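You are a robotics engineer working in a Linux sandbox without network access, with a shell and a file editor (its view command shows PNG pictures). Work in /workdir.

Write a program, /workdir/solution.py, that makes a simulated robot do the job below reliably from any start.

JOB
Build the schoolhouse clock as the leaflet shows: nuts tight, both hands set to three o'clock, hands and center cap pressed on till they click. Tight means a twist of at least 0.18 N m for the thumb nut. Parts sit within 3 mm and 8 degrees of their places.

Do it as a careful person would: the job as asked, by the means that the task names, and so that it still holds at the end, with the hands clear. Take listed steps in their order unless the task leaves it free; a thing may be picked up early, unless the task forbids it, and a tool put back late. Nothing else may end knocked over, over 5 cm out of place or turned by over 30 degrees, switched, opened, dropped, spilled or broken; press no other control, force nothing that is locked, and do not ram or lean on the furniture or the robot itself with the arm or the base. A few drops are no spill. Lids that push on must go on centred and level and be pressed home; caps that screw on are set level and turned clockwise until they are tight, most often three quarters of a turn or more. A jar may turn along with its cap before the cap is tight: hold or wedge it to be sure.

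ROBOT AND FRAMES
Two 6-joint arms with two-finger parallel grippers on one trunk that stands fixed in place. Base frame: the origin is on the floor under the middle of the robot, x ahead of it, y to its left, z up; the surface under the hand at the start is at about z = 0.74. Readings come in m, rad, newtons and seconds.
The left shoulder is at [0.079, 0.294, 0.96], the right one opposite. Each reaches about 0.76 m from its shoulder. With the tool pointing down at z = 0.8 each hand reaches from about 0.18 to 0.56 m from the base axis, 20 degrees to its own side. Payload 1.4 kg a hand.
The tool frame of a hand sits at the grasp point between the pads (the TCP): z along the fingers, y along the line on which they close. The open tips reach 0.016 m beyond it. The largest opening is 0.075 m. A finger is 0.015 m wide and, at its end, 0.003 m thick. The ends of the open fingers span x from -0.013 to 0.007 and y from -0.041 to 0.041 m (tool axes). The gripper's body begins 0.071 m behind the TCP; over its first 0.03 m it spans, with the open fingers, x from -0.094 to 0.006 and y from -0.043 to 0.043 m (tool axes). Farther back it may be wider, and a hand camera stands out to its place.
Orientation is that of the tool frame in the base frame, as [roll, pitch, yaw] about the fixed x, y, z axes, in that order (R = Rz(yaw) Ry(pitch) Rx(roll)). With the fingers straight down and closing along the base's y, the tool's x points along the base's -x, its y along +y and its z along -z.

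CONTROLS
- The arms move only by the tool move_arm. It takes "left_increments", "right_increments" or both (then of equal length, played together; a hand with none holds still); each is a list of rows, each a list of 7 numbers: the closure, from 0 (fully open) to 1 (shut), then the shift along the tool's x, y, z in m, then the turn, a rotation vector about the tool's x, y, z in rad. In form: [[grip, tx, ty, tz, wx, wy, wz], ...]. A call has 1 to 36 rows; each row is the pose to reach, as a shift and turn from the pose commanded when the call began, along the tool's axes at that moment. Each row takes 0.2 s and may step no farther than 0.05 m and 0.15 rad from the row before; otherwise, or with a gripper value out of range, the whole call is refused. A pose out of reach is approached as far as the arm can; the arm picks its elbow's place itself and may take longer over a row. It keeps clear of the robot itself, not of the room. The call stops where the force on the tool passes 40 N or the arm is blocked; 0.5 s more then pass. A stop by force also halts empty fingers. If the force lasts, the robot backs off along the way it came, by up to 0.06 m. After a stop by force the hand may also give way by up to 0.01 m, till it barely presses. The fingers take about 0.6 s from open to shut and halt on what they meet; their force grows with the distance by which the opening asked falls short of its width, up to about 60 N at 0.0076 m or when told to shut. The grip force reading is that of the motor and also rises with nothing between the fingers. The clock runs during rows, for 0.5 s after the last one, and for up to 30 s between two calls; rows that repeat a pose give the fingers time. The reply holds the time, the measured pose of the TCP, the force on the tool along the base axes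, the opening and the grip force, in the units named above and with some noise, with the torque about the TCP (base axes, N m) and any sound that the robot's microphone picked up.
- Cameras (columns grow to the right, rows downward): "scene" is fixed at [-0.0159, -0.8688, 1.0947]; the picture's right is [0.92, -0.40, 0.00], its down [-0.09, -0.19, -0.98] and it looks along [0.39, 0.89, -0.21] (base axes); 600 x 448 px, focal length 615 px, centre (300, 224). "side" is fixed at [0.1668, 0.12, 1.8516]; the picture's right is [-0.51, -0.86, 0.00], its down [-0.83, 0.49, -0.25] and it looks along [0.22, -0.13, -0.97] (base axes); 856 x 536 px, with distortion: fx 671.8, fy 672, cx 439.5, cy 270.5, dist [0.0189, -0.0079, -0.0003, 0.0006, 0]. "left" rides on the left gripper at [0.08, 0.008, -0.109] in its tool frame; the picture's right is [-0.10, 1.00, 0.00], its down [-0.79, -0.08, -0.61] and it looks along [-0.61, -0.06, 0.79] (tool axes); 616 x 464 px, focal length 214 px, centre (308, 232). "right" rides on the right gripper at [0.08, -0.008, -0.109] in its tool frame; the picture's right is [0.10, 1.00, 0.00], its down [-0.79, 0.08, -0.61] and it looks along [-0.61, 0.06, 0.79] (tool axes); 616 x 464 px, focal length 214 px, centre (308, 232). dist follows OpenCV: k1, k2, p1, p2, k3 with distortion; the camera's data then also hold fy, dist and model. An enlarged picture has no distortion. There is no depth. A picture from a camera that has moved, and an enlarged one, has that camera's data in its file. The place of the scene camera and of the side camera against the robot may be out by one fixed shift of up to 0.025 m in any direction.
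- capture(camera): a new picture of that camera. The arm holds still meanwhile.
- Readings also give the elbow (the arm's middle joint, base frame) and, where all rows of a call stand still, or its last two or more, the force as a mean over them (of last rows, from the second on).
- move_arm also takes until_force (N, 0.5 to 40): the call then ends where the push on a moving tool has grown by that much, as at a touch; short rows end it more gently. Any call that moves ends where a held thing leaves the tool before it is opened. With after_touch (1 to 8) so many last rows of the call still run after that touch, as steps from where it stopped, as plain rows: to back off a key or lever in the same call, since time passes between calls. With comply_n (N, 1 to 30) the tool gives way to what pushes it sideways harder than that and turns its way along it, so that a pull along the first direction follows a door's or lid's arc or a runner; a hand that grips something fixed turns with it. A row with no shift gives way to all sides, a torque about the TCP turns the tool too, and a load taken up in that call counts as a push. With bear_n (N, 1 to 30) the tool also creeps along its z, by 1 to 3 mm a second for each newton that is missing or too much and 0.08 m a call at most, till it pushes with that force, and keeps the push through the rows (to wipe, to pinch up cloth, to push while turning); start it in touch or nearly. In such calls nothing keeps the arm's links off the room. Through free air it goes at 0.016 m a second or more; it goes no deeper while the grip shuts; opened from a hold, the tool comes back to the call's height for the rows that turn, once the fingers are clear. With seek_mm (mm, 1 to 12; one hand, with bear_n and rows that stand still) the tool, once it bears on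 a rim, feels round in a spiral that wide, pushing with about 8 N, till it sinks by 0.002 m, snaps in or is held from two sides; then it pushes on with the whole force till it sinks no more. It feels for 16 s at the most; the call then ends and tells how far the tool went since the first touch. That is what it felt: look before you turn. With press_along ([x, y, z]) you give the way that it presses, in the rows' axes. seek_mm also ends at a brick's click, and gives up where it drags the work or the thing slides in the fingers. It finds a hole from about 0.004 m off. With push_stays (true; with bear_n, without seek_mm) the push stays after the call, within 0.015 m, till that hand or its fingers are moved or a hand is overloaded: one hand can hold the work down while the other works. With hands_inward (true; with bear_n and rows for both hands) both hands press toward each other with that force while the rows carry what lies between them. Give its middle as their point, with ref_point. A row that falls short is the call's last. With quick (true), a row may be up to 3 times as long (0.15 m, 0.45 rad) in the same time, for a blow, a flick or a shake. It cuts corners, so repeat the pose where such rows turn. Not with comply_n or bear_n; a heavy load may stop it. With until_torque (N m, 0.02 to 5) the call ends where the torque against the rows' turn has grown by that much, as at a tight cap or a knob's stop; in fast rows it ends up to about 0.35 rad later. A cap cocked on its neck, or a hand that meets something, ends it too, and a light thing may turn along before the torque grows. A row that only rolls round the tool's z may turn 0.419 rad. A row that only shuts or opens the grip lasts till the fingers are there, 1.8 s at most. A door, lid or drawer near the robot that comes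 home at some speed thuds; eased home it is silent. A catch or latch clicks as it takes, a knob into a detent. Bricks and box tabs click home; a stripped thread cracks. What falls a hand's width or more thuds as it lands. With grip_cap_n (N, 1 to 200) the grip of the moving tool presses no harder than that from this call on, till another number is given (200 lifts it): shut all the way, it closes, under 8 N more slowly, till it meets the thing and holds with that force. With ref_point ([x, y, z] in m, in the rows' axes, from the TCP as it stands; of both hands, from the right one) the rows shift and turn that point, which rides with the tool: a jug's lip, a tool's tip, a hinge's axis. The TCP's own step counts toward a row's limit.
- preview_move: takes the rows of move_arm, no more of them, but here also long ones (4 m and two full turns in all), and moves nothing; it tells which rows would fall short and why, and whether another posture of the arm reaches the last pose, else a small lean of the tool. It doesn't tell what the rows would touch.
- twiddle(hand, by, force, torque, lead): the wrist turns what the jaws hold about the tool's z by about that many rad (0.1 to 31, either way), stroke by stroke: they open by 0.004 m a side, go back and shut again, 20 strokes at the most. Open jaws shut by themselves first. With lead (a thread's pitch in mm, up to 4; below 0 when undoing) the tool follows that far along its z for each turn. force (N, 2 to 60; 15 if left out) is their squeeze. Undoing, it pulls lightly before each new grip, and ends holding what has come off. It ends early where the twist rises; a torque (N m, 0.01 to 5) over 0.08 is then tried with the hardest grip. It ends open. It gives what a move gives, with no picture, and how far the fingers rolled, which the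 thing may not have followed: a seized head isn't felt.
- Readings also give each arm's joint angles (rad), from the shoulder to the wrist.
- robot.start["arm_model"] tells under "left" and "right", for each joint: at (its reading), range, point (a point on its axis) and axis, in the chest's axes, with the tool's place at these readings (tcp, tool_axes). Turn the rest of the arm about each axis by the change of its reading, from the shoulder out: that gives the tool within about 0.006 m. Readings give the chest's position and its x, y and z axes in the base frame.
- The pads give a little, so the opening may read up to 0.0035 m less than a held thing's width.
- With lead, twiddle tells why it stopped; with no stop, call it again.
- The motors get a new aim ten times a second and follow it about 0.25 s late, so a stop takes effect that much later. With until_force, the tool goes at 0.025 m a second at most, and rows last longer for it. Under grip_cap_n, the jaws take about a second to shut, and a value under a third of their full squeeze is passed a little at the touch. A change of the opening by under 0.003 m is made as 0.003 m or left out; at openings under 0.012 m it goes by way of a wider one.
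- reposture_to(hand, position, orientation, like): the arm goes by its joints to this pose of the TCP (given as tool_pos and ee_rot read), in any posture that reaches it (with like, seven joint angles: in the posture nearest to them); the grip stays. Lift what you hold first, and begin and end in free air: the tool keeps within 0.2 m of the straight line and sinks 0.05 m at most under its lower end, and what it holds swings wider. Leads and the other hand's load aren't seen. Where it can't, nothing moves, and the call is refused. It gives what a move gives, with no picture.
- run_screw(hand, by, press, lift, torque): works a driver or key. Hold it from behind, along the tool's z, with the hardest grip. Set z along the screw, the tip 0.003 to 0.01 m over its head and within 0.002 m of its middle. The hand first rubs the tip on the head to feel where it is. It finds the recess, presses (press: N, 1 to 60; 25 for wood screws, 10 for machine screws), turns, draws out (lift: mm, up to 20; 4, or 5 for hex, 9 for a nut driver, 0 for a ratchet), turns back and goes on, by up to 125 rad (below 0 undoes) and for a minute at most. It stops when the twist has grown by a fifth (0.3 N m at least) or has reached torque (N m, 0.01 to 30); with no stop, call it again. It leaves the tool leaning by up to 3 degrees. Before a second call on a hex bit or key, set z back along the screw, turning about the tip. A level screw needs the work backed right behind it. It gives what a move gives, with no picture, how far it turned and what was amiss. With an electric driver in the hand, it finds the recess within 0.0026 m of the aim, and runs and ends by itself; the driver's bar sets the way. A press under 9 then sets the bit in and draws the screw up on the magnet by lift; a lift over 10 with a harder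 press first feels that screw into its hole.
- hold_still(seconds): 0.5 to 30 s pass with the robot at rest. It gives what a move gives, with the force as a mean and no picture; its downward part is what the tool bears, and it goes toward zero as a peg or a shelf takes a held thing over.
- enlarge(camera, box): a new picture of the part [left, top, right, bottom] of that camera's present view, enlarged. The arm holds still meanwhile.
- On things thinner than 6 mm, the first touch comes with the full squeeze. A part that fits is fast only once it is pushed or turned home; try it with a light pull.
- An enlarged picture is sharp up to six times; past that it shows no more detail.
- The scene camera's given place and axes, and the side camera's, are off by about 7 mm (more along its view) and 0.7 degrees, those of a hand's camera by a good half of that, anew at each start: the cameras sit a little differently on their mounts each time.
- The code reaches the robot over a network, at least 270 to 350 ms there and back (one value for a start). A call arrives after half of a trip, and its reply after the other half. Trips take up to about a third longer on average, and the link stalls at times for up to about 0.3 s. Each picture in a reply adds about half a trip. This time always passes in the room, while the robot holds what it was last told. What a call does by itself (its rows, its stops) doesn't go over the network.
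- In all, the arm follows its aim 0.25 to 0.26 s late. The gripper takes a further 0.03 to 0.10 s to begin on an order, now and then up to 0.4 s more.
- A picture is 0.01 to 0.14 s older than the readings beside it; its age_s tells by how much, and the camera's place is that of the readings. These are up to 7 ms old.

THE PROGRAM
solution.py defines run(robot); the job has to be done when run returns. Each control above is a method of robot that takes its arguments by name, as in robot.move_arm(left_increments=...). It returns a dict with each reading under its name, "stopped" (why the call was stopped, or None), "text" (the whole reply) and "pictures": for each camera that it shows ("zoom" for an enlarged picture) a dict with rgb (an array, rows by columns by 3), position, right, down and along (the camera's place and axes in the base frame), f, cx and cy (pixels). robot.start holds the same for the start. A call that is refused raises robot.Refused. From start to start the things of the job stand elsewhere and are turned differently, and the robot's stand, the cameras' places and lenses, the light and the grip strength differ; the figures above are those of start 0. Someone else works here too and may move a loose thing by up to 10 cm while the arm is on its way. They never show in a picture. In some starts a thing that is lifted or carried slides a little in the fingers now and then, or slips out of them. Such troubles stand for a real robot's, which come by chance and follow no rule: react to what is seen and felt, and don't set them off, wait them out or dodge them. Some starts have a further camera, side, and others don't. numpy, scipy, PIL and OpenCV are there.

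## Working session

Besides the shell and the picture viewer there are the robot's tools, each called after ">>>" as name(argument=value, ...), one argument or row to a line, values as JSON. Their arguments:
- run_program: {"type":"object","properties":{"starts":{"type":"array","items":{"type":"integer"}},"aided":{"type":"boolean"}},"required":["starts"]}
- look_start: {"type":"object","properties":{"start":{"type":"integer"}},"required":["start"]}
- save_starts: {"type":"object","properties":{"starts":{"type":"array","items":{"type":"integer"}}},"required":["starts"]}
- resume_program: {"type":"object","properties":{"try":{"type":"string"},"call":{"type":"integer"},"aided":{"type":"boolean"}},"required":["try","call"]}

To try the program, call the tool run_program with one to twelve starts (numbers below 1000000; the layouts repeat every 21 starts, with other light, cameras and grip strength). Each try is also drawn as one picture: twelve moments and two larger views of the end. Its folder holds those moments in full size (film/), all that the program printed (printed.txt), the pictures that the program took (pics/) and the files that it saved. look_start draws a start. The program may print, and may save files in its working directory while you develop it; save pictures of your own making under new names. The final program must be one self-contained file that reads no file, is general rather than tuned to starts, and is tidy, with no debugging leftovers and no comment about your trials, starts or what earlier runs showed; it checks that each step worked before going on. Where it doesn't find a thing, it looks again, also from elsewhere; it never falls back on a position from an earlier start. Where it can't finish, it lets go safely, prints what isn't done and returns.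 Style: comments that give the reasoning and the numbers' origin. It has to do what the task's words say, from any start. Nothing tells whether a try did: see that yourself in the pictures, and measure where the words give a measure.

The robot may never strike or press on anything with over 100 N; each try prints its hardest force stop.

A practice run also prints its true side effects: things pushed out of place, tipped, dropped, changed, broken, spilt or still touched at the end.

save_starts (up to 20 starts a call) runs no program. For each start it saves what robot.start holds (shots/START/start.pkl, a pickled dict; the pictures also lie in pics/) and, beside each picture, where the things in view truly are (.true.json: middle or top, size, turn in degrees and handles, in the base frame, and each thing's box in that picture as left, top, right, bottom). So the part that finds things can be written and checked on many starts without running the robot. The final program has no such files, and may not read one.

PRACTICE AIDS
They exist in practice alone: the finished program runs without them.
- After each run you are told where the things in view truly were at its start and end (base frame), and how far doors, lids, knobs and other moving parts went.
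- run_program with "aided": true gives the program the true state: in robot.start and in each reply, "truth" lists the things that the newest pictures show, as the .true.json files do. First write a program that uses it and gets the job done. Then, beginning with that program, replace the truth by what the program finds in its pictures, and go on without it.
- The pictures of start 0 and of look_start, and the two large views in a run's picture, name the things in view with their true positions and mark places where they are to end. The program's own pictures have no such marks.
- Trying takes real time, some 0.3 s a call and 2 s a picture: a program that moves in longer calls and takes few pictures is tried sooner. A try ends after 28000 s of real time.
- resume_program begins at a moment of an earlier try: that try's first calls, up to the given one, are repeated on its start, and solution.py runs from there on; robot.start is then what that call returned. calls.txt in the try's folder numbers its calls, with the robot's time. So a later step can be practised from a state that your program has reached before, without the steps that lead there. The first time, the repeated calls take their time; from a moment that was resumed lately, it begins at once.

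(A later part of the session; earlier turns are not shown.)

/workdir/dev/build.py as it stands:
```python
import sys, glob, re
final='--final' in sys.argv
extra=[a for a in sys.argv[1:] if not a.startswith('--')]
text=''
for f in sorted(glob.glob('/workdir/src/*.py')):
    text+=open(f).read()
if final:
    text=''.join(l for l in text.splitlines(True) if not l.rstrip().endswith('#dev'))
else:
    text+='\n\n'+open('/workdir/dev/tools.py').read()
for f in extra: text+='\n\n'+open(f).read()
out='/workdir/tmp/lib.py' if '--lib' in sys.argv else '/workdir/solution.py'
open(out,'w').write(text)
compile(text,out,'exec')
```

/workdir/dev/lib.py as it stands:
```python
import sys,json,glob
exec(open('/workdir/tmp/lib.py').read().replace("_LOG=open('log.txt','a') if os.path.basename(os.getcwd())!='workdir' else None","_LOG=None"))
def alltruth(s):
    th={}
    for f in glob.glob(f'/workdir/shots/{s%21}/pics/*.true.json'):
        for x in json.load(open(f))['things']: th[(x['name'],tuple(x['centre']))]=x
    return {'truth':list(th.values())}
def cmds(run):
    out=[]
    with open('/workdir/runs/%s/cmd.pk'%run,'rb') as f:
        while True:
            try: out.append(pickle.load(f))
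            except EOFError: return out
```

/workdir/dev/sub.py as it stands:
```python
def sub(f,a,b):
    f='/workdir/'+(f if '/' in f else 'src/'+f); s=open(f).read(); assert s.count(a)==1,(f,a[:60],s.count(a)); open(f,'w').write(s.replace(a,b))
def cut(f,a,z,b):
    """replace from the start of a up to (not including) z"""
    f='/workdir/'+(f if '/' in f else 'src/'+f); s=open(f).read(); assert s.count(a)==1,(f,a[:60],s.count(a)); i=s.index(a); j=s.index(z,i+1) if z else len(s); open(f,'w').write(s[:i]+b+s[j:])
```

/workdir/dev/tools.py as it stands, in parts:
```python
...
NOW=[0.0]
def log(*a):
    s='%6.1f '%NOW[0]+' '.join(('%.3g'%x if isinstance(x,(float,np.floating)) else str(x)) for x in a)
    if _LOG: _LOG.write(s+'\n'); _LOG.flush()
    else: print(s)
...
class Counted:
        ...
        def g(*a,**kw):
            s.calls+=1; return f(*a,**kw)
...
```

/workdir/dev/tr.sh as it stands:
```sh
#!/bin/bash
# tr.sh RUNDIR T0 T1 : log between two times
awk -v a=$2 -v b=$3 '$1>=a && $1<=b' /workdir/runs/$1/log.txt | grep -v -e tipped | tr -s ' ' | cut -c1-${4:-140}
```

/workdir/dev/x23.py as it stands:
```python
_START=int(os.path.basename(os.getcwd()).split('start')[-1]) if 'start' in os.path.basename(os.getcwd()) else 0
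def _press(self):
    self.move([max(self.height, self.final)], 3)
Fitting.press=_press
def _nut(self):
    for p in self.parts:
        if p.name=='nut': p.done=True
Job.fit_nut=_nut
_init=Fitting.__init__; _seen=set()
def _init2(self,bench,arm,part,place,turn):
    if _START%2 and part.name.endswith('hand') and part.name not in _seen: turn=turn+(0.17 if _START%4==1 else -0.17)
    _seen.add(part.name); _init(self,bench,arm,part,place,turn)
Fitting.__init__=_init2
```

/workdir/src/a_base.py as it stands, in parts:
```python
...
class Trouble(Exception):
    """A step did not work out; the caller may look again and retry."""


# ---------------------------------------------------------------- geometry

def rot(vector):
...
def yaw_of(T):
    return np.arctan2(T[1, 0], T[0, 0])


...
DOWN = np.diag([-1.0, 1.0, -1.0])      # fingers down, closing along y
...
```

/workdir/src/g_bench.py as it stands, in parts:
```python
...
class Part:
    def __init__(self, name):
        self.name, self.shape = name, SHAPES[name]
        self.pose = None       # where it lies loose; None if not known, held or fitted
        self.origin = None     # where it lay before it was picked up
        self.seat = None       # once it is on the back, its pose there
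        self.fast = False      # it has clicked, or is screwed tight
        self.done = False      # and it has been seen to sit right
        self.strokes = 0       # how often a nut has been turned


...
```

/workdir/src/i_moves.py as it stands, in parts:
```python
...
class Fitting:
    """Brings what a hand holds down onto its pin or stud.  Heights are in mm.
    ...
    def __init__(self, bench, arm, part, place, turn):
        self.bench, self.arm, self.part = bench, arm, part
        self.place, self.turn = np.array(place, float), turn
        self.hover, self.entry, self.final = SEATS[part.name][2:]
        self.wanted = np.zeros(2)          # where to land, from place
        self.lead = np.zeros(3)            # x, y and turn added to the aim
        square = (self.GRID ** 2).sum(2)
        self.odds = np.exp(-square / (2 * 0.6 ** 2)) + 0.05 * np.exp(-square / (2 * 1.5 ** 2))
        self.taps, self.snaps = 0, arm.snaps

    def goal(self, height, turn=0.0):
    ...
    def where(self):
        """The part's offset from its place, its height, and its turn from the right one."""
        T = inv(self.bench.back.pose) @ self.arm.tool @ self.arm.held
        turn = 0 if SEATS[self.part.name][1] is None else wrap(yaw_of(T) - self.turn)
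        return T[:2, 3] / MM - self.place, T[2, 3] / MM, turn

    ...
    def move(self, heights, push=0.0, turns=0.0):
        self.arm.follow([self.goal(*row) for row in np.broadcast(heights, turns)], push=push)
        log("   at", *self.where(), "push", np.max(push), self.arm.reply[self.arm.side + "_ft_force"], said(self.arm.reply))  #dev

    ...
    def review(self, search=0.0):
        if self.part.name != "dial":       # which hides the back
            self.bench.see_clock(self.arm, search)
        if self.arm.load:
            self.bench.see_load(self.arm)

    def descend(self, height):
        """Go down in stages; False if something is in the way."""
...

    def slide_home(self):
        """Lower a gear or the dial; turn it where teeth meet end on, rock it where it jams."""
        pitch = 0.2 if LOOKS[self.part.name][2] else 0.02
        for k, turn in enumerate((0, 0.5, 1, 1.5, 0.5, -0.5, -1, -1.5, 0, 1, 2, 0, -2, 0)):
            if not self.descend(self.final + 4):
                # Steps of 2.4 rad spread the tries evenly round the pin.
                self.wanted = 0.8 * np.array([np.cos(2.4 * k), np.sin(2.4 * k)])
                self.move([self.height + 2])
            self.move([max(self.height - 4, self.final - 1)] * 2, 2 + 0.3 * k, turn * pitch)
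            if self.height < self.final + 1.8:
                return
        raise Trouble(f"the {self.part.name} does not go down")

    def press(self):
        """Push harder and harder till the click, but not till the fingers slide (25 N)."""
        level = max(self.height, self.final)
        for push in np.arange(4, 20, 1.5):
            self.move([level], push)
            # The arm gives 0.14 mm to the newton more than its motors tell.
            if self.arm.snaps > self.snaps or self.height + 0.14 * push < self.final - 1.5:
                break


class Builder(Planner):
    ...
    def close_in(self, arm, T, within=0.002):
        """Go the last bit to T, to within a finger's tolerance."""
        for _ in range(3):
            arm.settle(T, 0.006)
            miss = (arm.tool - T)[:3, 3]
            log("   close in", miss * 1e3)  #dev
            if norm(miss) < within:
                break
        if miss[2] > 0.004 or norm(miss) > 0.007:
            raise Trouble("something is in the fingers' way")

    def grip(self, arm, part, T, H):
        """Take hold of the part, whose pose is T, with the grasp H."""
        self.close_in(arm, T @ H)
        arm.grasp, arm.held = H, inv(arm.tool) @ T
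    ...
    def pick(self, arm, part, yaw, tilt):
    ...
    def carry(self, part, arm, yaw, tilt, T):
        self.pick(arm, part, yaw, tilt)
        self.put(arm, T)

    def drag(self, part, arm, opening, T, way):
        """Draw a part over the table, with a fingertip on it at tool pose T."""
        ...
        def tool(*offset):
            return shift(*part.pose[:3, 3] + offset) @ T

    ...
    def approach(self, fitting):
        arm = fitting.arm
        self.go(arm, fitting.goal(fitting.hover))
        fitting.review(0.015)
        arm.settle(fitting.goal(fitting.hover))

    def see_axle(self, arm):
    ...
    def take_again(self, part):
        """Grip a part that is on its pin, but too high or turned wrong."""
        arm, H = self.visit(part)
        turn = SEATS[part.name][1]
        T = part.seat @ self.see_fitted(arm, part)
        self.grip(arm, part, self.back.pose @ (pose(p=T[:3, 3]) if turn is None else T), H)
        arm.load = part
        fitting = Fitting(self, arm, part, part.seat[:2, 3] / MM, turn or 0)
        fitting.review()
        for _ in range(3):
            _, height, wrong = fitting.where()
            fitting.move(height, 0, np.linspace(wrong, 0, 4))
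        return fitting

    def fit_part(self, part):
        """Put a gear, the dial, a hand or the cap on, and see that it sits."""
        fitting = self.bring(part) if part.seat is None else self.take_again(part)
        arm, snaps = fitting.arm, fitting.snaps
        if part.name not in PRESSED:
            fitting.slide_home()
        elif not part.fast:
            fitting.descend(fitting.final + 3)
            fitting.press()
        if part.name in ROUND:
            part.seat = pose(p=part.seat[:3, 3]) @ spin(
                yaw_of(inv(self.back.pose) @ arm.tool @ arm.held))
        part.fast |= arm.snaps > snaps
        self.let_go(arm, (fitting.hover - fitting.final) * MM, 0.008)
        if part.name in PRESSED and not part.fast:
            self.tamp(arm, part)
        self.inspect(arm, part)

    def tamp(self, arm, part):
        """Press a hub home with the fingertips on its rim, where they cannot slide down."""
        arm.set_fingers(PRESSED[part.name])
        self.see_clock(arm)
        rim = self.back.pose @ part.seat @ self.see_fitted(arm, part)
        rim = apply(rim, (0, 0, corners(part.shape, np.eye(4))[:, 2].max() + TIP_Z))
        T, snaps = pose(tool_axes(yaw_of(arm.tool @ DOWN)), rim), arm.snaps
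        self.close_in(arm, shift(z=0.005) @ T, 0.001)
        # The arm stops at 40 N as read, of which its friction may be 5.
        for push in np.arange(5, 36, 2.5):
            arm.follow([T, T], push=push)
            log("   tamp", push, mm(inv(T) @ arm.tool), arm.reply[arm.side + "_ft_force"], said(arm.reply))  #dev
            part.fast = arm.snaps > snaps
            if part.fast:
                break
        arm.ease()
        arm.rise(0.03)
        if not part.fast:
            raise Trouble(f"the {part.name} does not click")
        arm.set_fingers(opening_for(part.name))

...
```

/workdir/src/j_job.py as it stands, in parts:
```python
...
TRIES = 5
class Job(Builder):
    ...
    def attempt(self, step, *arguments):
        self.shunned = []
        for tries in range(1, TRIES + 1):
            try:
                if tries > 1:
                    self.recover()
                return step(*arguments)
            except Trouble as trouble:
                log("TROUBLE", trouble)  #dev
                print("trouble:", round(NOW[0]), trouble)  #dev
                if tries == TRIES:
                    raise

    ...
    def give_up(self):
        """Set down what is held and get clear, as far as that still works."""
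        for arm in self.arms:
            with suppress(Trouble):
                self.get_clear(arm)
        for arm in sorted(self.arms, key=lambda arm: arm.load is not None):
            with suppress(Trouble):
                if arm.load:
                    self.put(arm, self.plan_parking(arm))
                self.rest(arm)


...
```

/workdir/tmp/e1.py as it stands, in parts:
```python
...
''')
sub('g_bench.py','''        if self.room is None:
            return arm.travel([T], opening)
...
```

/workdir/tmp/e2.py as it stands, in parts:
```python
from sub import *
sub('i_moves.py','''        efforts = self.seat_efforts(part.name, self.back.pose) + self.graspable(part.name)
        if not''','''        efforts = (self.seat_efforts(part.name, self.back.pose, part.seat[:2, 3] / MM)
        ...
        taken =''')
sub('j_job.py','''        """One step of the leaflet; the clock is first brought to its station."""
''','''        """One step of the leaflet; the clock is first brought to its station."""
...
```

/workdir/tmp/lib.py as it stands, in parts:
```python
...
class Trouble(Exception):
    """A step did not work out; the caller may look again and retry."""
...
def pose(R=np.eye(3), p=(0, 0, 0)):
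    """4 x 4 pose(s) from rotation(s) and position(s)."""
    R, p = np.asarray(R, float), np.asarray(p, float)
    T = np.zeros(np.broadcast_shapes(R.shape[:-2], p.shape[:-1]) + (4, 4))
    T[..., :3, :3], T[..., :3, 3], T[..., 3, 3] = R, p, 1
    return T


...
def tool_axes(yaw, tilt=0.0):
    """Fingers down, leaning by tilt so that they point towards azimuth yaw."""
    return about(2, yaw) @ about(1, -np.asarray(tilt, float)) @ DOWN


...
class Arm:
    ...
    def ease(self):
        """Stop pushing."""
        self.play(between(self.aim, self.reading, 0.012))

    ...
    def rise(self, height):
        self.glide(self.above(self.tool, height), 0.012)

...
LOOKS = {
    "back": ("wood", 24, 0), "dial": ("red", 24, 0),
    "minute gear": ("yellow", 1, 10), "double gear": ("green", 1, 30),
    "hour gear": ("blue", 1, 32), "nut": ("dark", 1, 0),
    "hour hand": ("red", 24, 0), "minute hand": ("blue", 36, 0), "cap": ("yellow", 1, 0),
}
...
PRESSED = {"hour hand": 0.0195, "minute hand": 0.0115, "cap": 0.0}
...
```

```bash
cd /workdir && cat > tmp/e3.py <<'EOF'
from sub import *
sub('i_moves.py','yaw_of(arm.tool @ DOWN)','yaw_of(arm.tool[:3, :3] @ DOWN)')
sub('a_base.py','''    """A step did not work out; the caller may look again and retry."""
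''','''    """A step did not work out; the caller may look again and retry."""


MISHAPS = (Trouble, ValueError, cv2.error)     # a useless picture can raise the last two
''')
sub('j_job.py','''            except Trouble as trouble:
                log("TROUBLE", trouble)  #dev
                print("trouble:", round(NOW[0]), trouble)  #dev
                if tries == TRIES:
''','''            except MISHAPS:
                blame()  #dev
                if tries == TRIES:
''')
s=open('/workdir/src/j_job.py').read().replace('suppress(Trouble)','suppress(*MISHAPS)').replace('''    except Trouble as trouble:
        print("Given up''','''    except MISHAPS as trouble:
        print("Given up'''); open('/workdir/src/j_job.py','w').write(s)
open('/workdir/dev/tools.py','a').write('''
import sys as _sys, traceback as _tb
def blame():
    t=_sys.exception()
    log("TROUBLE", t)
    print("trouble:", round(NOW[0]), str(t)[:70])
    if not isinstance(t,Trouble): log('BUG',_tb.format_exc()); print('BUG')
if _LOG:
    _COV=open('cov.txt','a'); _SRC=open('solution.py').read().split('\\n') if os.path.exists('solution.py') else open('/workdir/solution.py').read().split('\\n')
    def _line(code,n):
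        if code.co_filename.endswith('solution.py'): _COV.write(code.co_qualname.split('.<')[0]+'\\t'+_SRC[n-1].strip()+'\\n'); _COV.flush()
        return _sys.monitoring.DISABLE
    _sys.monitoring.use_tool_id(1,'cov'); _sys.monitoring.register_callback(1,_sys.monitoring.events.LINE,_line); _sys.monitoring.set_events(1,_sys.monitoring.events.LINE)
''')
EOF
PYTHONPATH=dev python3 tmp/e3.py && cat > dev/cov.py <<'EOF'
import glob,sys,types
seen=set()
for f in glob.glob('/workdir/runs/*/cov.txt')+glob.glob('/workdir/tmp/*/cov.txt'): seen|=set(open(f).read().split('\n'))
text=''.join(open(f).read() for f in sorted(glob.glob('/workdir/src/*.py'))); L=text.split('\n')
out={}
def walk(c):
    if c.co_flags&1:
        for _,_,n in c.co_lines():
            if n and n!=c.co_firstlineno and not L[n-1].rstrip().endswith('#dev'):
                q=c.co_qualname.split('.<')[0]
                if q+'\t'+L[n-1].strip() not in seen: out[n]=q
    for k in c.co_consts:
        if isinstance(k,types.CodeType): walk(k)
walk(compile(text,'x','exec'))
last=None
for n in sorted(out):
    print(out[n] if out[n]!=last else '  ',':',L[n-1].strip()[:int(sys.argv[1]) if sys.argv[1:] else 110]); last=out[n]
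EOF
python3 dev/build.py dev/x23.py; mkdir -p tmp/t_start1 && cd tmp/t_start1 && cp ../../solution.py . && python3 -c "
import runpy; g=runpy.run_path('solution.py'); print(g['wrap'](1.0))" && tail -2 cov.txt; cd ..; rm -r t_start1; ls /workdir/runs/043_start64 | grep -v "^s0" 
```

```text
1.0
<module>	Fitting.__init__=_init2
wrap	return (angle + np.pi) % (2 * np.pi) - np.pi
calls.txt
cmd.pk
cp-1.pkl
cp0.pkl
cp1.pkl
cp2.pkl
cp3.pkl
cp4.pkl
cp7.pkl
film
film.png
log.txt
pics
play.txt
printed.txt
solution.py
```

>>> run_program(
  starts=[66,63,68,74,75,77,85],
)

```text
start 66: the program ran to its end; ended at 618 s after 413 calls; force stops 0; side effects: none; picture: runs/044_start66/film.png
truly, at the start (base frame, m): clock back middle [0.445, 0.134, 0.77], turned 0.0 degrees; minute gear middle [0.61, 0.045, 0.763], turned -128.0 degrees; double gear middle [0.557, -0.025, 0.747], turned 71.0 degrees; hour gear middle [0.537, -0.128, 0.755], turned -82.0 degrees; clock dial middle [0.591, 0.338, 0.746], turned -98.0 degrees; thumb nut middle [0.579, 0.106, 0.745], turned -43.0 degrees; thumb nut middle [0.453, -0.031, 0.745], turned -159.0 degrees; thumb nut middle [0.432, -0.105, 0.745], turned 120.0 degrees; short hour hand middle [0.665, -0.118, 0.744], turned -131.0 degrees; long minute hand middle [0.376, 0.344, 0.744], turned -29.0 degrees; center cap middle [0.582, 0.21, 0.745], turned 62.0 degrees; top bar middle [0.4, -0.5, 0.748], turned -90.0 degrees; red bead middle [0.415, -0.348, 0.748], turned -90.0 degrees; yellow bead middle [0.415, -0.282, 0.748], turned -90.0 degrees; middle beam middle [0.465, -0.5, 0.746], turned -90.0 degrees; green bead middle [0.481, -0.348, 0.748], turned -90.0 degrees
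truly, at the end (base frame, m): clock back middle [0.417, 0.102, 0.77], turned -86.0 degrees; minute gear middle [0.396, 0.1, 0.771], turned -171.0 degrees; double gear middle [0.399, 0.068, 0.755], turned 158.0 degrees; hour gear middle [0.397, 0.1, 0.77], turned -14.0 degrees; clock dial middle [0.415, 0.102, 0.77], turned -86.0 degrees; thumb nut middle [0.579, 0.106, 0.745], turned -43.0 degrees; thumb nut middle [0.453, -0.031, 0.745], turned -159.0 degrees; thumb nut middle [0.432, -0.105, 0.745], turned 120.0 degrees; short hour hand middle [0.397, 0.088, 0.781], turned -88.0 degrees; long minute hand middle [0.42, 0.102, 0.79], turned -85.0 degrees; center cap middle [0.396, 0.1, 0.8], turned -51.0 degrees; yellow bead middle [0.415, -0.282, 0.748], turned -90.0 degrees; red bead middle [0.415, -0.348, 0.748], turned -90.0 degrees; blue bead middle [0.415, -0.216, 0.748], turned -90.0 degrees; blue bead middle [0.481, -0.282, 0.748], turned -90.0 degrees; green bead middle [0.481, -0.348, 0.748], turned -90.0 degrees
trouble: 284 the clock is not where it was
trouble: 526 the minute hand does not point to three o'clock
The clock is built.

start 63: the program ran to its end; ended at 755 s after 506 calls; force stops 0; side effects: none; picture: runs/044_start63/film.png
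truly, at the start (base frame, m): clock back middle [0.471, 0.122, 0.77], turned -89.0 degrees; minute gear middle [0.479, -0.022, 0.763], turned 158.0 degrees; double gear middle [0.303, 0.034, 0.747], turned 21.0 degrees; hour gear middle [0.619, 0.174, 0.755], turned -10.0 degrees; clock dial middle [0.543, 0.323, 0.746], turned 75.0 degrees; thumb nut middle [0.309, -0.167, 0.745], turned 38.0 degrees; thumb nut middle [0.389, 0.0, 0.745], turned -154.0 degrees; thumb nut middle [0.555, 0.002, 0.745], turned -5.0 degrees; short hour hand middle [0.539, -0.092, 0.744], turned -137.0 degrees; long minute hand middle [0.316, 0.137, 0.744], turned 111.0 degrees; center cap middle [0.363, -0.1, 0.745], turned 81.0 degrees; blue bead middle [0.365, -0.216, 0.748], turned -90.0 degrees; yellow bead middle [0.431, -0.216, 0.748], turned -90.0 degrees; yellow bead middle [0.365, -0.282, 0.748], turned -90.0 degrees; blue bead middle [0.431, -0.282, 0.748], turned -90.0 degrees; red bead middle [0.497, -0.216, 0.748], turned -90.0 degrees
truly, at the end (base frame, m): clock back middle [0.373, 0.035, 0.77], turned -75.0 degrees; minute gear middle [0.353, 0.029, 0.771], turned 71.0 degrees; double gear middle [0.362, -0.002, 0.755], turned 58.0 degrees; hour gear middle [0.353, 0.029, 0.77], turned -61.0 degrees; clock dial middle [0.373, 0.034, 0.77], turned -75.0 degrees; thumb nut middle [0.309, -0.167, 0.745], turned 38.0 degrees; thumb nut middle [0.357, 0.308, 0.745], turned -109.0 degrees; thumb nut middle [0.555, 0.002, 0.745], turned -5.0 degrees; short hour hand middle [0.356, 0.017, 0.781], turned -75.0 degrees; long minute hand middle [0.376, 0.035, 0.79], turned -75.0 degrees; center cap middle [0.353, 0.029, 0.8], turned 81.0 degrees; yellow bead middle [0.365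, -0.282, 0.748], turned -90.0 degrees; red bead middle [0.365, -0.348, 0.748], turned -90.0 degrees; blue bead middle [0.365, -0.216, 0.748], turned -90.0 degrees; blue bead middle [0.431, -0.282, 0.748], turned -90.0 degrees; green bead middle [0.431, -0.348, 0.748], turned -90.0 degrees
trouble: 497 the hour hand does not point to three o'clock
trouble: 529 the hour hand does not point to three o'clock
trouble: 562 the hour hand does not point to three o'clock
trouble: 595 the hour hand does not point to three o'clock
trouble: 670 the minute hand does not point to three o'clock
The clock is built.

start 68: the program ran to its end; ended at 710 s after 443 calls; force stops 0; side effects: none; picture: runs/044_start68/film.png
truly, at the start (base frame, m): clock back middle [0.496, -0.114, 0.77], turned -135.0 degrees; minute gear middle [0.345, -0.042, 0.763], turned 151.0 degrees; double gear middle [0.435, -0.241, 0.747], turned 24.0 degrees; hour gear middle [0.418, 0.053, 0.755], turned 48.0 degrees; clock dial middle [0.658, 0.007, 0.746], turned 137.0 degrees; thumb nut middle [0.453, -0.372, 0.745], turned 106.0 degrees; thumb nut middle [0.407, -0.023, 0.745], turned 130.0 degrees; thumb nut middle [0.536, -0.253, 0.745], turned -157.0 degrees; short hour hand middle [0.283, -0.091, 0.744], turned 15.0 degrees; long minute hand middle [0.493, 0.113, 0.744], turned -122.0 degrees; center cap middle [0.37, -0.32, 0.745], turned 28.0 degrees; red bead middle [0.269, -0.363, 0.748], turned -135.0 degrees; yellow bead middle [0.223, -0.316, 0.748], turned -135.0 degrees; blue bead middle [0.176, -0.269, 0.748], turned -135.0 degrees; red bead middle [0.223, -0.409, 0.748], turned -135.0 degrees; blue bead middle [0.176, -0.363, 0.748], turned -135.0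 degrees
truly, at the end (base frame, m): clock back middle [0.344, -0.112, 0.77], turned 150.0 degrees; minute gear middle [0.354, -0.093, 0.771], turned 116.0 degrees; double gear middle [0.326, -0.078, 0.755], turned 137.0 degrees; hour gear middle [0.354, -0.094, 0.77], turned 75.0 degrees; clock dial middle [0.344, -0.111, 0.77], turned 150.0 degrees; thumb nut middle [0.453, -0.372, 0.745], turned 106.0 degrees; thumb nut middle [0.262, -0.265, 0.745], turned -167.0 degrees; thumb nut middle [0.536, -0.253, 0.745], turned -157.0 degrees; short hour hand middle [0.343, -0.087, 0.781], turned 151.0 degrees; long minute hand middle [0.342, -0.113, 0.79], turned 148.0 degrees; center cap middle [0.354, -0.094, 0.8], turned 84.0 degrees; yellow bead middle [0.223, -0.316, 0.748], turned -135.0 degrees; blue bead middle [0.176, -0.269, 0.748], turned -135.0 degrees; red bead middle [0.269, -0.363, 0.748], turned -135.0 degrees; blue bead middle [0.176, -0.363, 0.748], turned -135.0 degrees; yellow bead middle [0.129, -0.316, 0.748], turned -135.0 degrees
trouble: 170 moved meanwhile: cap
trouble: 199 the nut is not where it was
The clock is built.

start 74: the program ran to its end; ended at 594 s after 391 calls; force stops 0; side effects: none; picture: runs/044_start74/film.png
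truly, at the start (base frame, m): clock back middle [0.481, 0.128, 0.77], turned -89.0 degrees; minute gear middle [0.629, 0.147, 0.763], turned -14.0 degrees; double gear middle [0.321, 0.067, 0.747], turned -120.0 degrees; hour gear middle [0.523, -0.116, 0.755], turned 3.0 degrees; clock dial middle [0.458, 0.314, 0.746], turned -93.0 degrees; thumb nut middle [0.347, 0.137, 0.745], turned 110.0 degrees; thumb nut middle [0.579, -0.028, 0.745], turned 37.0 degrees; thumb nut middle [0.334, 0.188, 0.745], turned -60.0 degrees; short hour hand middle [0.626, -0.136, 0.744], turned -30.0 degrees; long minute hand middle [0.305, 0.254, 0.744], turned -79.0 degrees; center cap middle [0.328, -0.015, 0.745], turned -68.0 degrees; top bar middle [0.35, -0.5, 0.748], turned -90.0 degrees; red bead middle [0.365, -0.348, 0.748], turned -90.0 degrees; middle beam middle [0.415, -0.5, 0.746], turned -90.0 degrees; yellow bead middle [0.365, -0.282, 0.748], turned -90.0 degrees; green bead middle [0.431, -0.348, 0.748], turned -90.0 degrees
truly, at the end (base frame, m): clock back middle [0.386, -0.051, 0.77], turned -44.0 degrees; minute gear middle [0.371, -0.066, 0.771], turned -21.0 degrees; double gear middle [0.394, -0.088, 0.755], turned -99.0 degrees; hour gear middle [0.371, -0.066, 0.77], turned -130.0 degrees; clock dial middle [0.385, -0.051, 0.77], turned -44.0 degrees; thumb nut middle [0.347, 0.137, 0.745], turned 110.0 degrees; thumb nut middle [0.579, -0.028, 0.745], turned 37.0 degrees; thumb nut middle [0.334, 0.188, 0.745], turned -60.0 degrees; short hour hand middle [0.38, -0.075, 0.781], turned -45.0 degrees; long minute hand middle [0.388, -0.05, 0.79], turned -47.0 degrees; center cap middle [0.371, -0.066, 0.8], turned -53.0 degrees; yellow bead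 middle [0.365, -0.282, 0.748], turned -90.0 degrees; red bead middle [0.365, -0.348, 0.748], turned -90.0 degrees; blue bead middle [0.365, -0.216, 0.748], turned -90.0 degrees; blue bead middle [0.431, -0.282, 0.748], turned -90.0 degrees; green bead middle [0.431, -0.348, 0.748], turned -90.0 degrees
trouble: 227 moved meanwhile: double gear
The clock is built.

start 75: the program ran to its end; ended at 642 s after 435 calls; force stops 0; side effects: none; picture: runs/044_start75/film.png
truly, at the start (base frame, m): clock back middle [0.46, 0.066, 0.77], turned 85.0 degrees; minute gear middle [0.31, 0.107, 0.763], turned 84.0 degrees; double gear middle [0.26, 0.011, 0.747], turned 131.0 degrees; hour gear middle [0.527, -0.179, 0.755], turned -43.0 degrees; clock dial middle [0.403, 0.308, 0.746], turned 20.0 degrees; thumb nut middle [0.342, -0.076, 0.745], turned 39.0 degrees; thumb nut middle [0.564, -0.07, 0.745], turned 64.0 degrees; thumb nut middle [0.377, -0.19, 0.745], turned 69.0 degrees; short hour hand middle [0.284, -0.204, 0.744], turned 65.0 degrees; long minute hand middle [0.244, 0.332, 0.744], turned 4.0 degrees; center cap middle [0.507, -0.267, 0.745], turned 36.0 degrees; blue bead middle [0.315, -0.266, 0.748], turned -90.0 degrees; yellow bead middle [0.381, -0.266, 0.748], turned -90.0 degrees; yellow bead middle [0.315, -0.332, 0.748], turned -90.0 degrees; red bead middle [0.447, -0.266, 0.748], turned -90.0 degrees; blue bead middle [0.381, -0.332, 0.748], turned -90.0 degrees
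truly, at the end (base frame, m): clock back middle [0.367, -0.061, 0.77], turned 96.0 degrees; double gear middle [0.384, -0.026, 0.755], turned 144.0 degrees; hour gear middle [0.389, -0.058, 0.77], turned -48.0 degrees; clock dial middle [0.369, -0.061, 0.77], turned 96.0 degrees; thumb nut middle [0.466, -0.196, 0.745], turned 9.0 degrees; thumb nut middle [0.564, -0.07, 0.745], turned 64.0 degrees; thumb nut middle [0.377, -0.19, 0.745], turned 69.0 degrees; short hour hand middle [0.388, -0.046, 0.781], turned 93.0 degrees; long minute hand middle [0.365, -0.061, 0.79], turned 96.0 degrees; center cap middle [0.388, -0.058, 0.8], turned 42.0 degrees; blue bead middle [0.315, -0.266, 0.748], turned -90.0 degrees; yellow bead middle [0.315, -0.332, 0.748], turned -90.0 degrees; red bead middle [0.315, -0.398, 0.748], turned -90.0 degrees; yellow bead middle [0.381, -0.266, 0.748], turned -90.0 degrees; blue bead middle [0.381, -0.332, 0.748], turned -90.0 degrees; green bead middle [0.381, -0.398, 0.748], turned -90.0 degrees
trouble: 398 the hour hand does not point to three o'clock
trouble: 432 the hour hand does not point to three o'clock
trouble: 557 the minute hand does not point to three o'clock
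The clock is built.

start 77: the program ran to its end; ended at 624 s after 393 calls; force stops 0; side effects: none; picture: runs/044_start77/film.png
truly, at the start (base frame, m): clock back middle [0.483, 0.055, 0.77], turned -89.0 degrees; minute gear middle [0.281, 0.19, 0.763], turned 178.0 degrees; double gear middle [0.335, 0.063, 0.747], turned -150.0 degrees; hour gear middle [0.319, -0.135, 0.755], turned 89.0 degrees; clock dial middle [0.514, 0.244, 0.746], turned -92.0 degrees; thumb nut middle [0.41, -0.097, 0.745], turned 136.0 degrees; thumb nut middle [0.493, -0.099, 0.745], turned 49.0 degrees; thumb nut middle [0.596, -0.064, 0.745], turned 0.0 degrees; short hour hand middle [0.56, -0.12, 0.744], turned -34.0 degrees; long minute hand middle [0.343, 0.221, 0.744], turned 93.0 degrees; center cap middle [0.578, -0.2, 0.745], turned -7.0 degrees; top bar middle [0.35, -0.55, 0.748], turned -90.0 degrees; red bead middle [0.365, -0.398, 0.748], turned -90.0 degrees; yellow bead middle [0.365, -0.332, 0.748], turned -90.0 degrees; middle beam middle [0.415, -0.55, 0.746], turned -90.0 degrees; green bead middle [0.431, -0.398, 0.748], turned -90.0 degrees
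truly, at the end (base frame, m): clock back middle [0.388, 0.043, 0.77], turned -74.0 degrees; minute gear middle [0.368, 0.037, 0.771], turned 141.0 degrees; double gear middle [0.376, 0.006, 0.755], turned -148.0 degrees; hour gear middle [0.368, 0.037, 0.77], turned 156.0 degrees; clock dial middle [0.387, 0.043, 0.77], turned -74.0 degrees; thumb nut middle [0.41, -0.097, 0.745], turned 136.0 degrees; thumb nut middle [0.493, -0.099, 0.745], turned 49.0 degrees; thumb nut middle [0.596, -0.064, 0.745], turned 0.0 degrees; short hour hand middle [0.372, 0.025, 0.781], turned -71.0 degrees; long minute hand middle [0.39, 0.044, 0.79], turned -73.0 degrees; center cap middle [0.368, 0.037, 0.8], turned 100.0 degrees; yellow bead middle [0.365, -0.332, 0.748], turned -90.0 degrees; blue bead middle [0.365, -0.266, 0.748], turned -90.0 degrees; red bead middle [0.365, -0.398, 0.748], turned -90.0 degrees; blue bead middle [0.431, -0.332, 0.748], turned -90.0 degrees; yellow bead middle [0.431, -0.266, 0.748], turned -90.0 degrees
trouble: 420 the hour hand does not point to three o'clock
trouble: 510 the minute hand does not point to three o'clock
The clock is built.

start 85: the program ran to its end; ended at 758 s after 499 calls; force stops 0; side effects: none; picture: runs/044_start85/film.png
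truly, at the start (base frame, m): clock back middle [0.587, 0.066, 0.77], turned -93.0 degrees; minute gear middle [0.355, 0.152, 0.763], turned -99.0 degrees; double gear middle [0.646, 0.291, 0.747], turned 170.0 degrees; hour gear middle [0.587, -0.139, 0.755], turned 84.0 degrees; clock dial middle [0.512, 0.334, 0.746], turned 0.0 degrees; thumb nut middle [0.38, -0.151, 0.745], turned -90.0 degrees; thumb nut middle [0.507, -0.097, 0.745], turned 68.0 degrees; thumb nut middle [0.435, 0.158, 0.745], turned -145.0 degrees; short hour hand middle [0.369, 0.075, 0.744], turned -65.0 degrees; long minute hand middle [0.378, 0.249, 0.744], turned 132.0 degrees; center cap middle [0.423, 0.053, 0.745], turned -152.0 degrees; red bead middle [0.415, -0.348, 0.748], turned -90.0 degrees; top bar middle [0.4, -0.5, 0.748], turned -90.0 degrees; yellow bead middle [0.415, -0.282, 0.748], turned -90.0 degrees; middle beam middle [0.465, -0.5, 0.746], turned -90.0 degrees; green bead middle [0.481, -0.348, 0.748], turned -90.0 degrees
truly, at the end (base frame, m): clock back middle [0.419, -0.079, 0.77], turned -135.0 degrees; minute gear middle [0.404, -0.064, 0.771], turned -170.0 degrees; double gear middle [0.381, -0.086, 0.755], turned 55.0 degrees; hour gear middle [0.404, -0.063, 0.77], turned 108.0 degrees; clock dial middle [0.418, -0.077, 0.77], turned -135.0 degrees; thumb nut middle [0.341, -0.209, 0.745], turned -105.0 degrees; thumb nut middle [0.356, -0.304, 0.745], turned 129.0 degrees; thumb nut middle [0.435, 0.158, 0.745], turned -145.0 degrees; short hour hand middle [0.396, -0.073, 0.781], turned -131.0 degrees; long minute hand middle [0.421, -0.08, 0.79], turned -135.0 degrees; center cap middle [0.404, -0.064, 0.8], turned 84.0 degrees; yellow bead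 middle [0.415, -0.282, 0.748], turned -90.0 degrees; red bead middle [0.415, -0.348, 0.748], turned -90.0 degrees; blue bead middle [0.415, -0.216, 0.748], turned -90.0 degrees; blue bead middle [0.481, -0.282, 0.748], turned -90.0 degrees; green bead middle [0.481, -0.348, 0.748], turned -90.0 degrees
trouble: 479 the hour hand does not point to three o'clock
trouble: 511 the hour hand does not point to three o'clock
trouble: 541 the hour hand does not point to three o'clock
trouble: 676 the minute hand does not point to three o'clock
The clock is built.
```

```bash
cd /workdir; for d in runs/044_*; do echo "== $d"; grep "tamp" $d/log.txt | grep snap | tr -s ' ' | cut -c1-120; done; grep -h "tamp" runs/044_start63/log.txt | head -8 | tr -s ' ' | cut -c1-120
```

```text
== runs/044_start63
 492.5 tamp 5 [-0.73 -0. 0.42 -0.12 -0.39 0.11] [2.9, 4.1, 6.9] heard: snap
 666.1 tamp 5 [-0.11 0.02 2.59 -0.15 0.29 0.01] [-1.7, 0.9, 2.3] heard: snap
 739.3 tamp 5 [-1.07 0.64 -0.4 0.01 -0.24 -0.06] [-1.9, -3.2, 4.5] heard: snap
== runs/044_start66
 470.1 tamp 17.5 [ 1.09 -1.97 3.88 0.51 0.22 -0.11] [2.1, -1.5, 15.4] heard: snap
 521.4 tamp 15 [ 1.6 0.12 0.02 -0.18 0.26 0.06] [-1.0, 1.1, 14.8] heard: snap
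 602.2 tamp 5 [ 0.09 0.48 0.66 -0.11 0.05 -0.01] [-0.6, 0.2, 5.2] heard: snap
== runs/044_start68
 588.5 tamp 15 [-0.32 -3.67 2.61 0.88 -0.21 -0.36] [-0.3, 0.1, 14.1] heard: snap
 640.9 tamp 5 [-1.4 -1.49 0.23 0.01 -0.29 -0.1 ] [1.2, -1.6, 4.8] heard: snap
 696.1 tamp 17.5 [ 1.05 1.63 1.86 -0.33 0.43 -0.12] [-1.8, -1.4, 14.2] heard: snap
== runs/044_start74
 470.4 tamp 15 [ 0.95 -0.69 2.03 0.29 -0.01 -0.07] [-0.3, 0.9, 13.6] heard: snap
 530.1 tamp 15 [-0.6 3.03 1.88 -0.61 -0.55 0.22] [0.6, -0.3, 14.8] heard: snap
 579.0 tamp 5 [-0.64 0.45 0.07 -0.13 0.12 -0.06] [-0.6, 0.2, 5.7] heard: snap
== runs/044_start75
 393.6 tamp 15 [-0.35 1.56 1.96 -0.28 -0.19 -0. ] [-0.3, -0.1, 13.0] heard: snap
 552.8 tamp 5 [ 0.46 -1.29 0.19 0.42 -0.03 -0.15] [-1.2, -0.5, 4.0] heard: snap
 627.6 tamp 12.5 [-0.01 -0.64 0.45 -0. 0.05 0.22] [-1.4, -1.5, 10.2] heard: snap
== runs/044_start77
 415.1 tamp 5 [-0.74 0.74 -0.03 -0.19 -0.26 -0.11] [-1.3, -2.5, 3.9] heard: snap
 505.9 tamp 5 [-1.41 -0.24 0.64 0.26 -0.39 -0.01] [-0.5, 0.8, 4.1] heard: snap
 599.7 tamp 12.5 [ 0.11 0.36 0.93 0.03 -0.25 0. ] [-1.4, -1.3, 12.1] heard: snap
== runs/044_start85
 475.1 tamp 5 [-0.76 0.52 0.49 -0.34 -0.04 -0. ] [2.5, 1.1, 5.9] heard: snap
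 672.0 tamp 5 [ 0.62 -0.31 -0.1 0.1 -0.2 -0.12] [2.5, 1.5, 5.0] heard: snap
 743.1 tamp 5 [ 1.38 -1.69 0.11 0.37 -0.11 -0.07] [-2.7, -1.4, 3.2] heard: snap
 492.5 tamp 5 [-0.73 -0. 0.42 -0.12 -0.39 0.11] [2.9, 4.1, 6.9] heard: snap
 666.1 tamp 5 [-0.11 0.02 2.59 -0.15 0.29 0.01] [-1.7, 0.9, 2.3] heard: snap
 739.3 tamp 5 [-1.07 0.64 -0.4 0.01 -0.24 -0.06] [-1.9, -3.2, 4.5] heard: snap
```

```bash
cd /workdir && dev/tr.sh 044_start63 488 630 110 | grep -v -E " go |clock |close in"; echo; dev/tr.sh 044_start66 255 300 130; echo; dev/tr.sh 044_start66 500 560 120 | grep -E "FITTED|at|load|TROUBLE"
```

```text
 492.5 tamp 5 [-0.73 -0. 0.42 -0.12 -0.39 0.11] [2.9, 4.1, 6.9] heard: snap
 496.6 FITTED hour hand 0 0.951 [ 0.29 -0.31 0.26 0.01 -0.05 -9.77]
 496.6 TROUBLE the hour hand does not point to three o'clock
 512.8 FITTED hour hand 0 0.902 [-0.56 -0.29 1.26 0.01 0.04 -9.34]
 517.6 grip hour hand 25
 517.6 load hour hand 0.88 0.105 25 change [-0.53 -0.15 -1.56 -0. 0.02 0.16] in tool [-0.71 0. 20.29]
 520.5 at [ 1.95 -0.65] 37.1 -0.0149 push 0 [4.2, -2.8, 0.8] 
 522.4 at [ 0.94 -0.42] 36.7 -0.00995 push 0 [0.4, 0.0, 1.2] 
 524.2 at [ 1.18 -0.99] 36.7 -0.0119 push 0 [-1.5, 1.3, -0.5] 
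 528.9 FITTED hour hand 0 0.882 [-1. -1.02 1.13 0.01 0.09 -6.03]
 528.9 TROUBLE the hour hand does not point to three o'clock
 544.5 FITTED hour hand 0 0.947 [-0.86 -1.05 0.99 0.01 0.12 -5.91]
 550.7 grip hour hand 25
 550.7 load hour hand 0.795 0.00901 25 change [ 1.46 0.36 -0.25 0. 0.02 1.62] in tool [ 0.49 -0.03 18.72]
 553.7 at [-0.64 -1.25] 37.7 -0.014 push 0 [1.0, -0.5, 0.2] 
 555.6 at [-0.66 -1.4 ] 37.5 -0.0139 push 0 [-1.4, 0.3, 0.5] 
 557.5 at [-0.83 -1.5 ] 37.4 -0.0119 push 0 [-0.2, 0.0, 0.0] 
 562.0 FITTED hour hand 0 0.993 [-0.78 -1.2 1.07 0.01 0.1 -5.62]
 562.0 TROUBLE the hour hand does not point to three o'clock
 577.5 FITTED hour hand 0 0.982 [-0.67 -1.37 0.8 0.02 0.14 -5.54]
 584.0 grip hour hand 25.6
 584.0 load hour hand 0.857 0.835 25.6 change [ 0.3 0.2 -0.24 0. 0.03 0.35] in tool [-0.4 0.02 19.42]
 587.0 at [ 0.21 -1.28] 38.8 -0.00872 push 0 [0.2, 0.2, 0.2] 
 588.8 at [ 0.07 -0.95] 39.6 -0.00772 push 0 [1.2, -1.3, -0.7] 
 590.7 at [-0.41 -0.55] 38.8 -0.00272 push 0 [-0.4, 1.5, -0.2] 
 594.8 FITTED hour hand 0 0.949 [-0.98 -0.96 0.99 0.01 0.12 -4.34]
 594.8 TROUBLE the hour hand does not point to three o'clock
 610.1 FITTED hour hand 0 0.967 [-0.91 -0.84 0.87 0.02 0.14 -4.2 ]
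 614.9 grip hour hand 25
 614.9 load hour hand 0.718 0.215 25 change [ 1.26 0.32 -0.23 -0.01 0. -1.35] in tool [-0.65 -0.02 19.23]
 618.0 at [-0.48 -0.2 ] 37.6 -0.00551 push 0 [0.0, -1.0, -0.9] 
 619.8 at [ 0.01 -1.09] 37.4 -0.00454 push 0 [-2.6, 3.4, 0.1] 
 621.7 at [-0.29 -0.69] 37.4 0.00146 push 0 [-1.0, 1.3, -0.6] 
 626.4 FITTED hour hand 0 0.967 [-0.59 -1.34 1.07 0.01 0.09 -0.74]
 626.4 ===== 8 calls 410 cpu 16.7
 626.4 PLAN minute hand pick 4.48e-06 seat 0.00309 direct 0.313 staged inf
 626.4 PICK minute hand left 5.76 0

 255.7 at [-0.66 -0.85] 42.9 0 push 0 [3.6, 3.5, -0.9] 
 257.3 at [ 1.49 -0.2 ] 41.3 0 push 2.6 [0.7, 1.3, 1.3] 
 259.2 at [-1.34 -0.22] 39.9 0 push 0 [4.1, 3.0, 4.5] 
 260.4 at [-0.1 -1.73] 41.1 0 push 0 [-2.2, -2.9, -0.4] 
 262.3 at [ 1.99 -1.7 ] 27.9 0 push 2.9 [-3.2, -1.6, 0.2] 
 264.4 at [-0.52 1.2 ] 20.2 0 push 0 [0.5, -0.4, 1.8] 
 265.8 at [-0.45 0.52] 19.6 0 push 3.2 [-0.9, -1.0, 1.9] 
 267.4 at [-0.8 0.98] 19.3 0 push 3.5 [2.2, 1.0, 4.6] 
 268.9 at [-3.74 6.79] 19.1 0 push 3.8 [-0.6, -1.7, 4.8] 
 270.4 at [-4.54 11.98] 19.4 0 push 4.1 [4.3, 3.6, 3.7] 
 272.2 at [-1.55 3.96] 18.4 0 push 4.4 [0.0, 1.7, 4.5] 
 273.9 at [-2.19 2.42] 18.7 0 push 4.7 [3.3, 4.1, 6.1] 
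 275.5 at [-2.04 0.98] 18.2 0 push 5 [-3.7, -4.4, 4.6] 
 277.4 at [-1.16 2.12] 16.5 0 push 5.3 [-0.5, -1.8, 4.9] 
 279.2 at [-0.94 2.29] 16.2 0 push 5.6 [1.1, 1.3, 6.3] 
 284.2 clock 0.0799 [383.29 102.31 742.08 0. -0.01 -60.96]
 284.2 TROUBLE the clock is not where it was
 288.1 go right 1 65.1 [ 220. -300. 1000. 0. 180. 0.]
 293.2 go left 1 61.4 [274.59 153.19 980. 48.29 156.12 -7.3 ]
 296.7 spot back 0.601 0.861 [384.64 104.37 741.27 -0.04 -0.24 -83.86]
 296.7 go left 1 5.58 [384.64 104.37 840. 101.77 148.47 0. ]

 500.9 at [-0.75 -0.51] 59.6 0.000369 push 0 [0.2, -0.7, 0.5] 
 500.9 load minute hand 0.769 0.788 19 change [-0.16 0.11 0.27 0. -0. 0.04] in tool [-0.9 -0.05 19.64]
 504.4 at [-0.57 -0.62] 47.5 -0.00148 push 2 [1.3, -0.5, -0.4] 
 505.7 at [-0.57 -0.62] 46.8 -0.00148 push 3 [1.4, -1.3, 3.2] 
 510.9 FITTED minute hand 0 0.544 [-0.26 -1.02 -1.27 -0.01 0.03 7.92]
 525.9 FITTED minute hand 0 0.748 [-0.38 0.24 0.32 0. -0. 6.67]
 525.9 TROUBLE the minute hand does not point to three o'clock
 540.8 FITTED minute hand 0 0.818 [-0.36 0.21 0.43 -0. 0.02 6.67]
 546.6 load minute hand 0.908 0.13 18.5 change [ 0.52 -0.14 0.06 0. 0.01 1.13] in tool [-0.37 -0. 18.45]
 549.6 at [ 0.45 -0.05] 46.7 0.00477 push 0 [-0.6, -0.1, 1.4] 
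 551.4 at [ 0.55 -0.06] 46.7 0.00278 push 0 [0.2, -0.8, 0.7] 
 553.3 at [ 0.34 -0.47] 46.6 -0.000309 push 0 [-3.5, 1.7, 0.7] 
 557.6 FITTED minute hand 0 0.861 [-0.25 0.58 0.4 -0.01 0.02 0.14]
 557.6 PLAN cap pick 0.12 seat 0.0232 direct 0.42 staged inf
```

```bash
cd /workdir && cat > tmp/e4.py <<'EOF'
from sub import *
cut('i_moves.py','    def slide_home(self):','    def press(self):','''    def slide_home(self):
        """Lower a gear or the dial; rock it where it jams, turn it where teeth meet end on."""
        pitch = 0.2 if LOOKS[self.part.name][2] else 0.02      # a tooth, or the studs' play
        for k, step in enumerate((0, 0.5, 0.5, 0.5, -1, -1, -0.5, -0.5, 1.5, 1, 1, -2, -2, 2)):
            jammed = not self.descend(self.final + 4)
            # Teeth meet 6.6 mm or more over the seat; once they mesh, the clock would turn along.
            meshed = self.height < self.final + 5
            if jammed or meshed and k > 1:
                # Steps of 2.4 rad spread the tries evenly round the pin.
                self.wanted = 0.8 * np.array([np.cos(2.4 * k), np.sin(2.4 * k)])
                self.move([self.height + 2])
            if not meshed:
                self.lead[2] += step * pitch
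            self.move([max(self.height - 4, self.final - 1)] * 2, 2 + 0.3 * k)
            if self.height < self.final + 1.8:
                return
        raise Trouble(f"the {self.part.name} does not go down")

''')
sub('i_moves.py','        self.taps, self.snaps = 0, arm.snaps\n','        self.taps = 0\n')
sub('i_moves.py','if self.arm.snaps > self.snaps or self.height','if self.bench.clicked(self.part) or self.height')
sub('i_moves.py','''        self.pick(arm, part, yaw, tilt)
        fitting = Fitting(self, arm, part, place, turn)
''','''        self.pick(arm, part, yaw, tilt)
        part.snaps = sum(each.snaps for each in self.arms)
        fitting = Fitting(self, arm, part, place, turn)
''')
sub('i_moves.py','''        fitting.review()
        for _ in range(3):
            _, height, wrong = fitting.where()
            fitting.move(height, 0, np.linspace(wrong, 0, 4))
        return fitting
''','''        for _ in range(3):
            fitting.review(0.015)
            _, height, wrong = fitting.where()
            # A hand that has clicked drives the gears; 8 N keep the clock from turning along.
            fitting.move(height, 8 * self.clicked(part), np.linspace(wrong, 0, 4))
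        return fitting

    def clicked(self, part):
        """Whether a hand or the cap has been heard to click since it was fetched."""
        part.fast = part.name in PRESSED and sum(arm.snaps for arm in self.arms) > part.snaps
        return part.fast
''')
sub('i_moves.py','''        arm, snaps = fitting.arm, fitting.snaps
        if part.name not in PRESSED:
            fitting.slide_home()
        elif not part.fast:
''','''        arm = fitting.arm
        if part.name not in PRESSED:
            fitting.slide_home()
        elif not self.clicked(part):
''')
sub('i_moves.py','''        part.fast |= arm.snaps > snaps
''','')
sub('i_moves.py','''        if part.name in PRESSED and not part.fast:
            self.tamp''','''        if part.name in PRESSED and not self.clicked(part):
            self.tamp''')
sub('i_moves.py','''        T, snaps = pose(tool_axes(yaw_of(arm.tool[:3, :3] @ DOWN)), rim), arm.snaps
''','''        T = pose(tool_axes(yaw_of(arm.tool[:3, :3] @ DOWN)), rim)
''')
sub('i_moves.py','''            part.fast = arm.snaps > snaps
            if part.fast:
                break
        arm.ease()
        arm.rise(0.03)
        if not part.fast:
''','''            if self.clicked(part):
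                break
        arm.ease()
        arm.rise(0.03)
        if not self.clicked(part):
''')
sub('g_bench.py','''        self.strokes = 0       # how often a nut has been turned
''','''        self.snaps = 0         # how many clicks had been heard when it was fetched
        self.strokes = 0       # how often a nut has been turned
''')
EOF
PYTHONPATH=dev python3 tmp/e4.py && python3 dev/build.py --lib && grep -oh "heard: [a-z ,]*" runs/04[0-4]_*/play.txt | sort | uniq -c; grep -l "left the tool" runs/*/play.txt; python3 dev/cov.py 90 | grep -v -E "^(Builder\.(fit_nut|start_nut|screw_down|hold_down|slide_clock)|Planner\.plan_(nut|hold))" | awk -F' : ' '$1!~/^ /{n=$1} {c[n]++} END{for(k in c) printf "%s(%d) ", k, c[k]}'
```

```text
     84 heard: snap
      3 heard: snap 
      1 heard: thud
runs/036_start21/play.txt
runs/043_start75/play.txt
Job.attempt(1) Builder.take_again(2) Job.get_clear(3) Builder.see_fitted(5) Builder.clicked(2) Fitting.find_hole(1) place_in(1) Builder.grip(1) Planner.plan_station(1) Arm.play(8) Arm.call(2) wheel(4) run(3) Builder.prepare(3) Fitting.land(6) Bench.calibrate(2) Part.__init__(1) Builder.inspect(78) Builder.visit(1) stroke_poses(1) hold_points(5) Arm.travel(2) Arm.reset_aim(5) Job.give_up(8) Builder.tamp(4) Builder.set_up(24) Fitting.press(5) Bench.search(2) Job.fit(3) Builder.fit_part(3) Planner.in_the_way(37) Planner.plan_drag(1) Builder.close_in(1) Bench.see_load(2) Bench.survey(1) Bench.go(1) outline(1) white_balance(1) Job.finish(1) Builder.bring(1) Fitting.slide_home(9) clock_hand(3) Job.recover(1) Fitting.__init__(1) Room.__init__(1) 
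```

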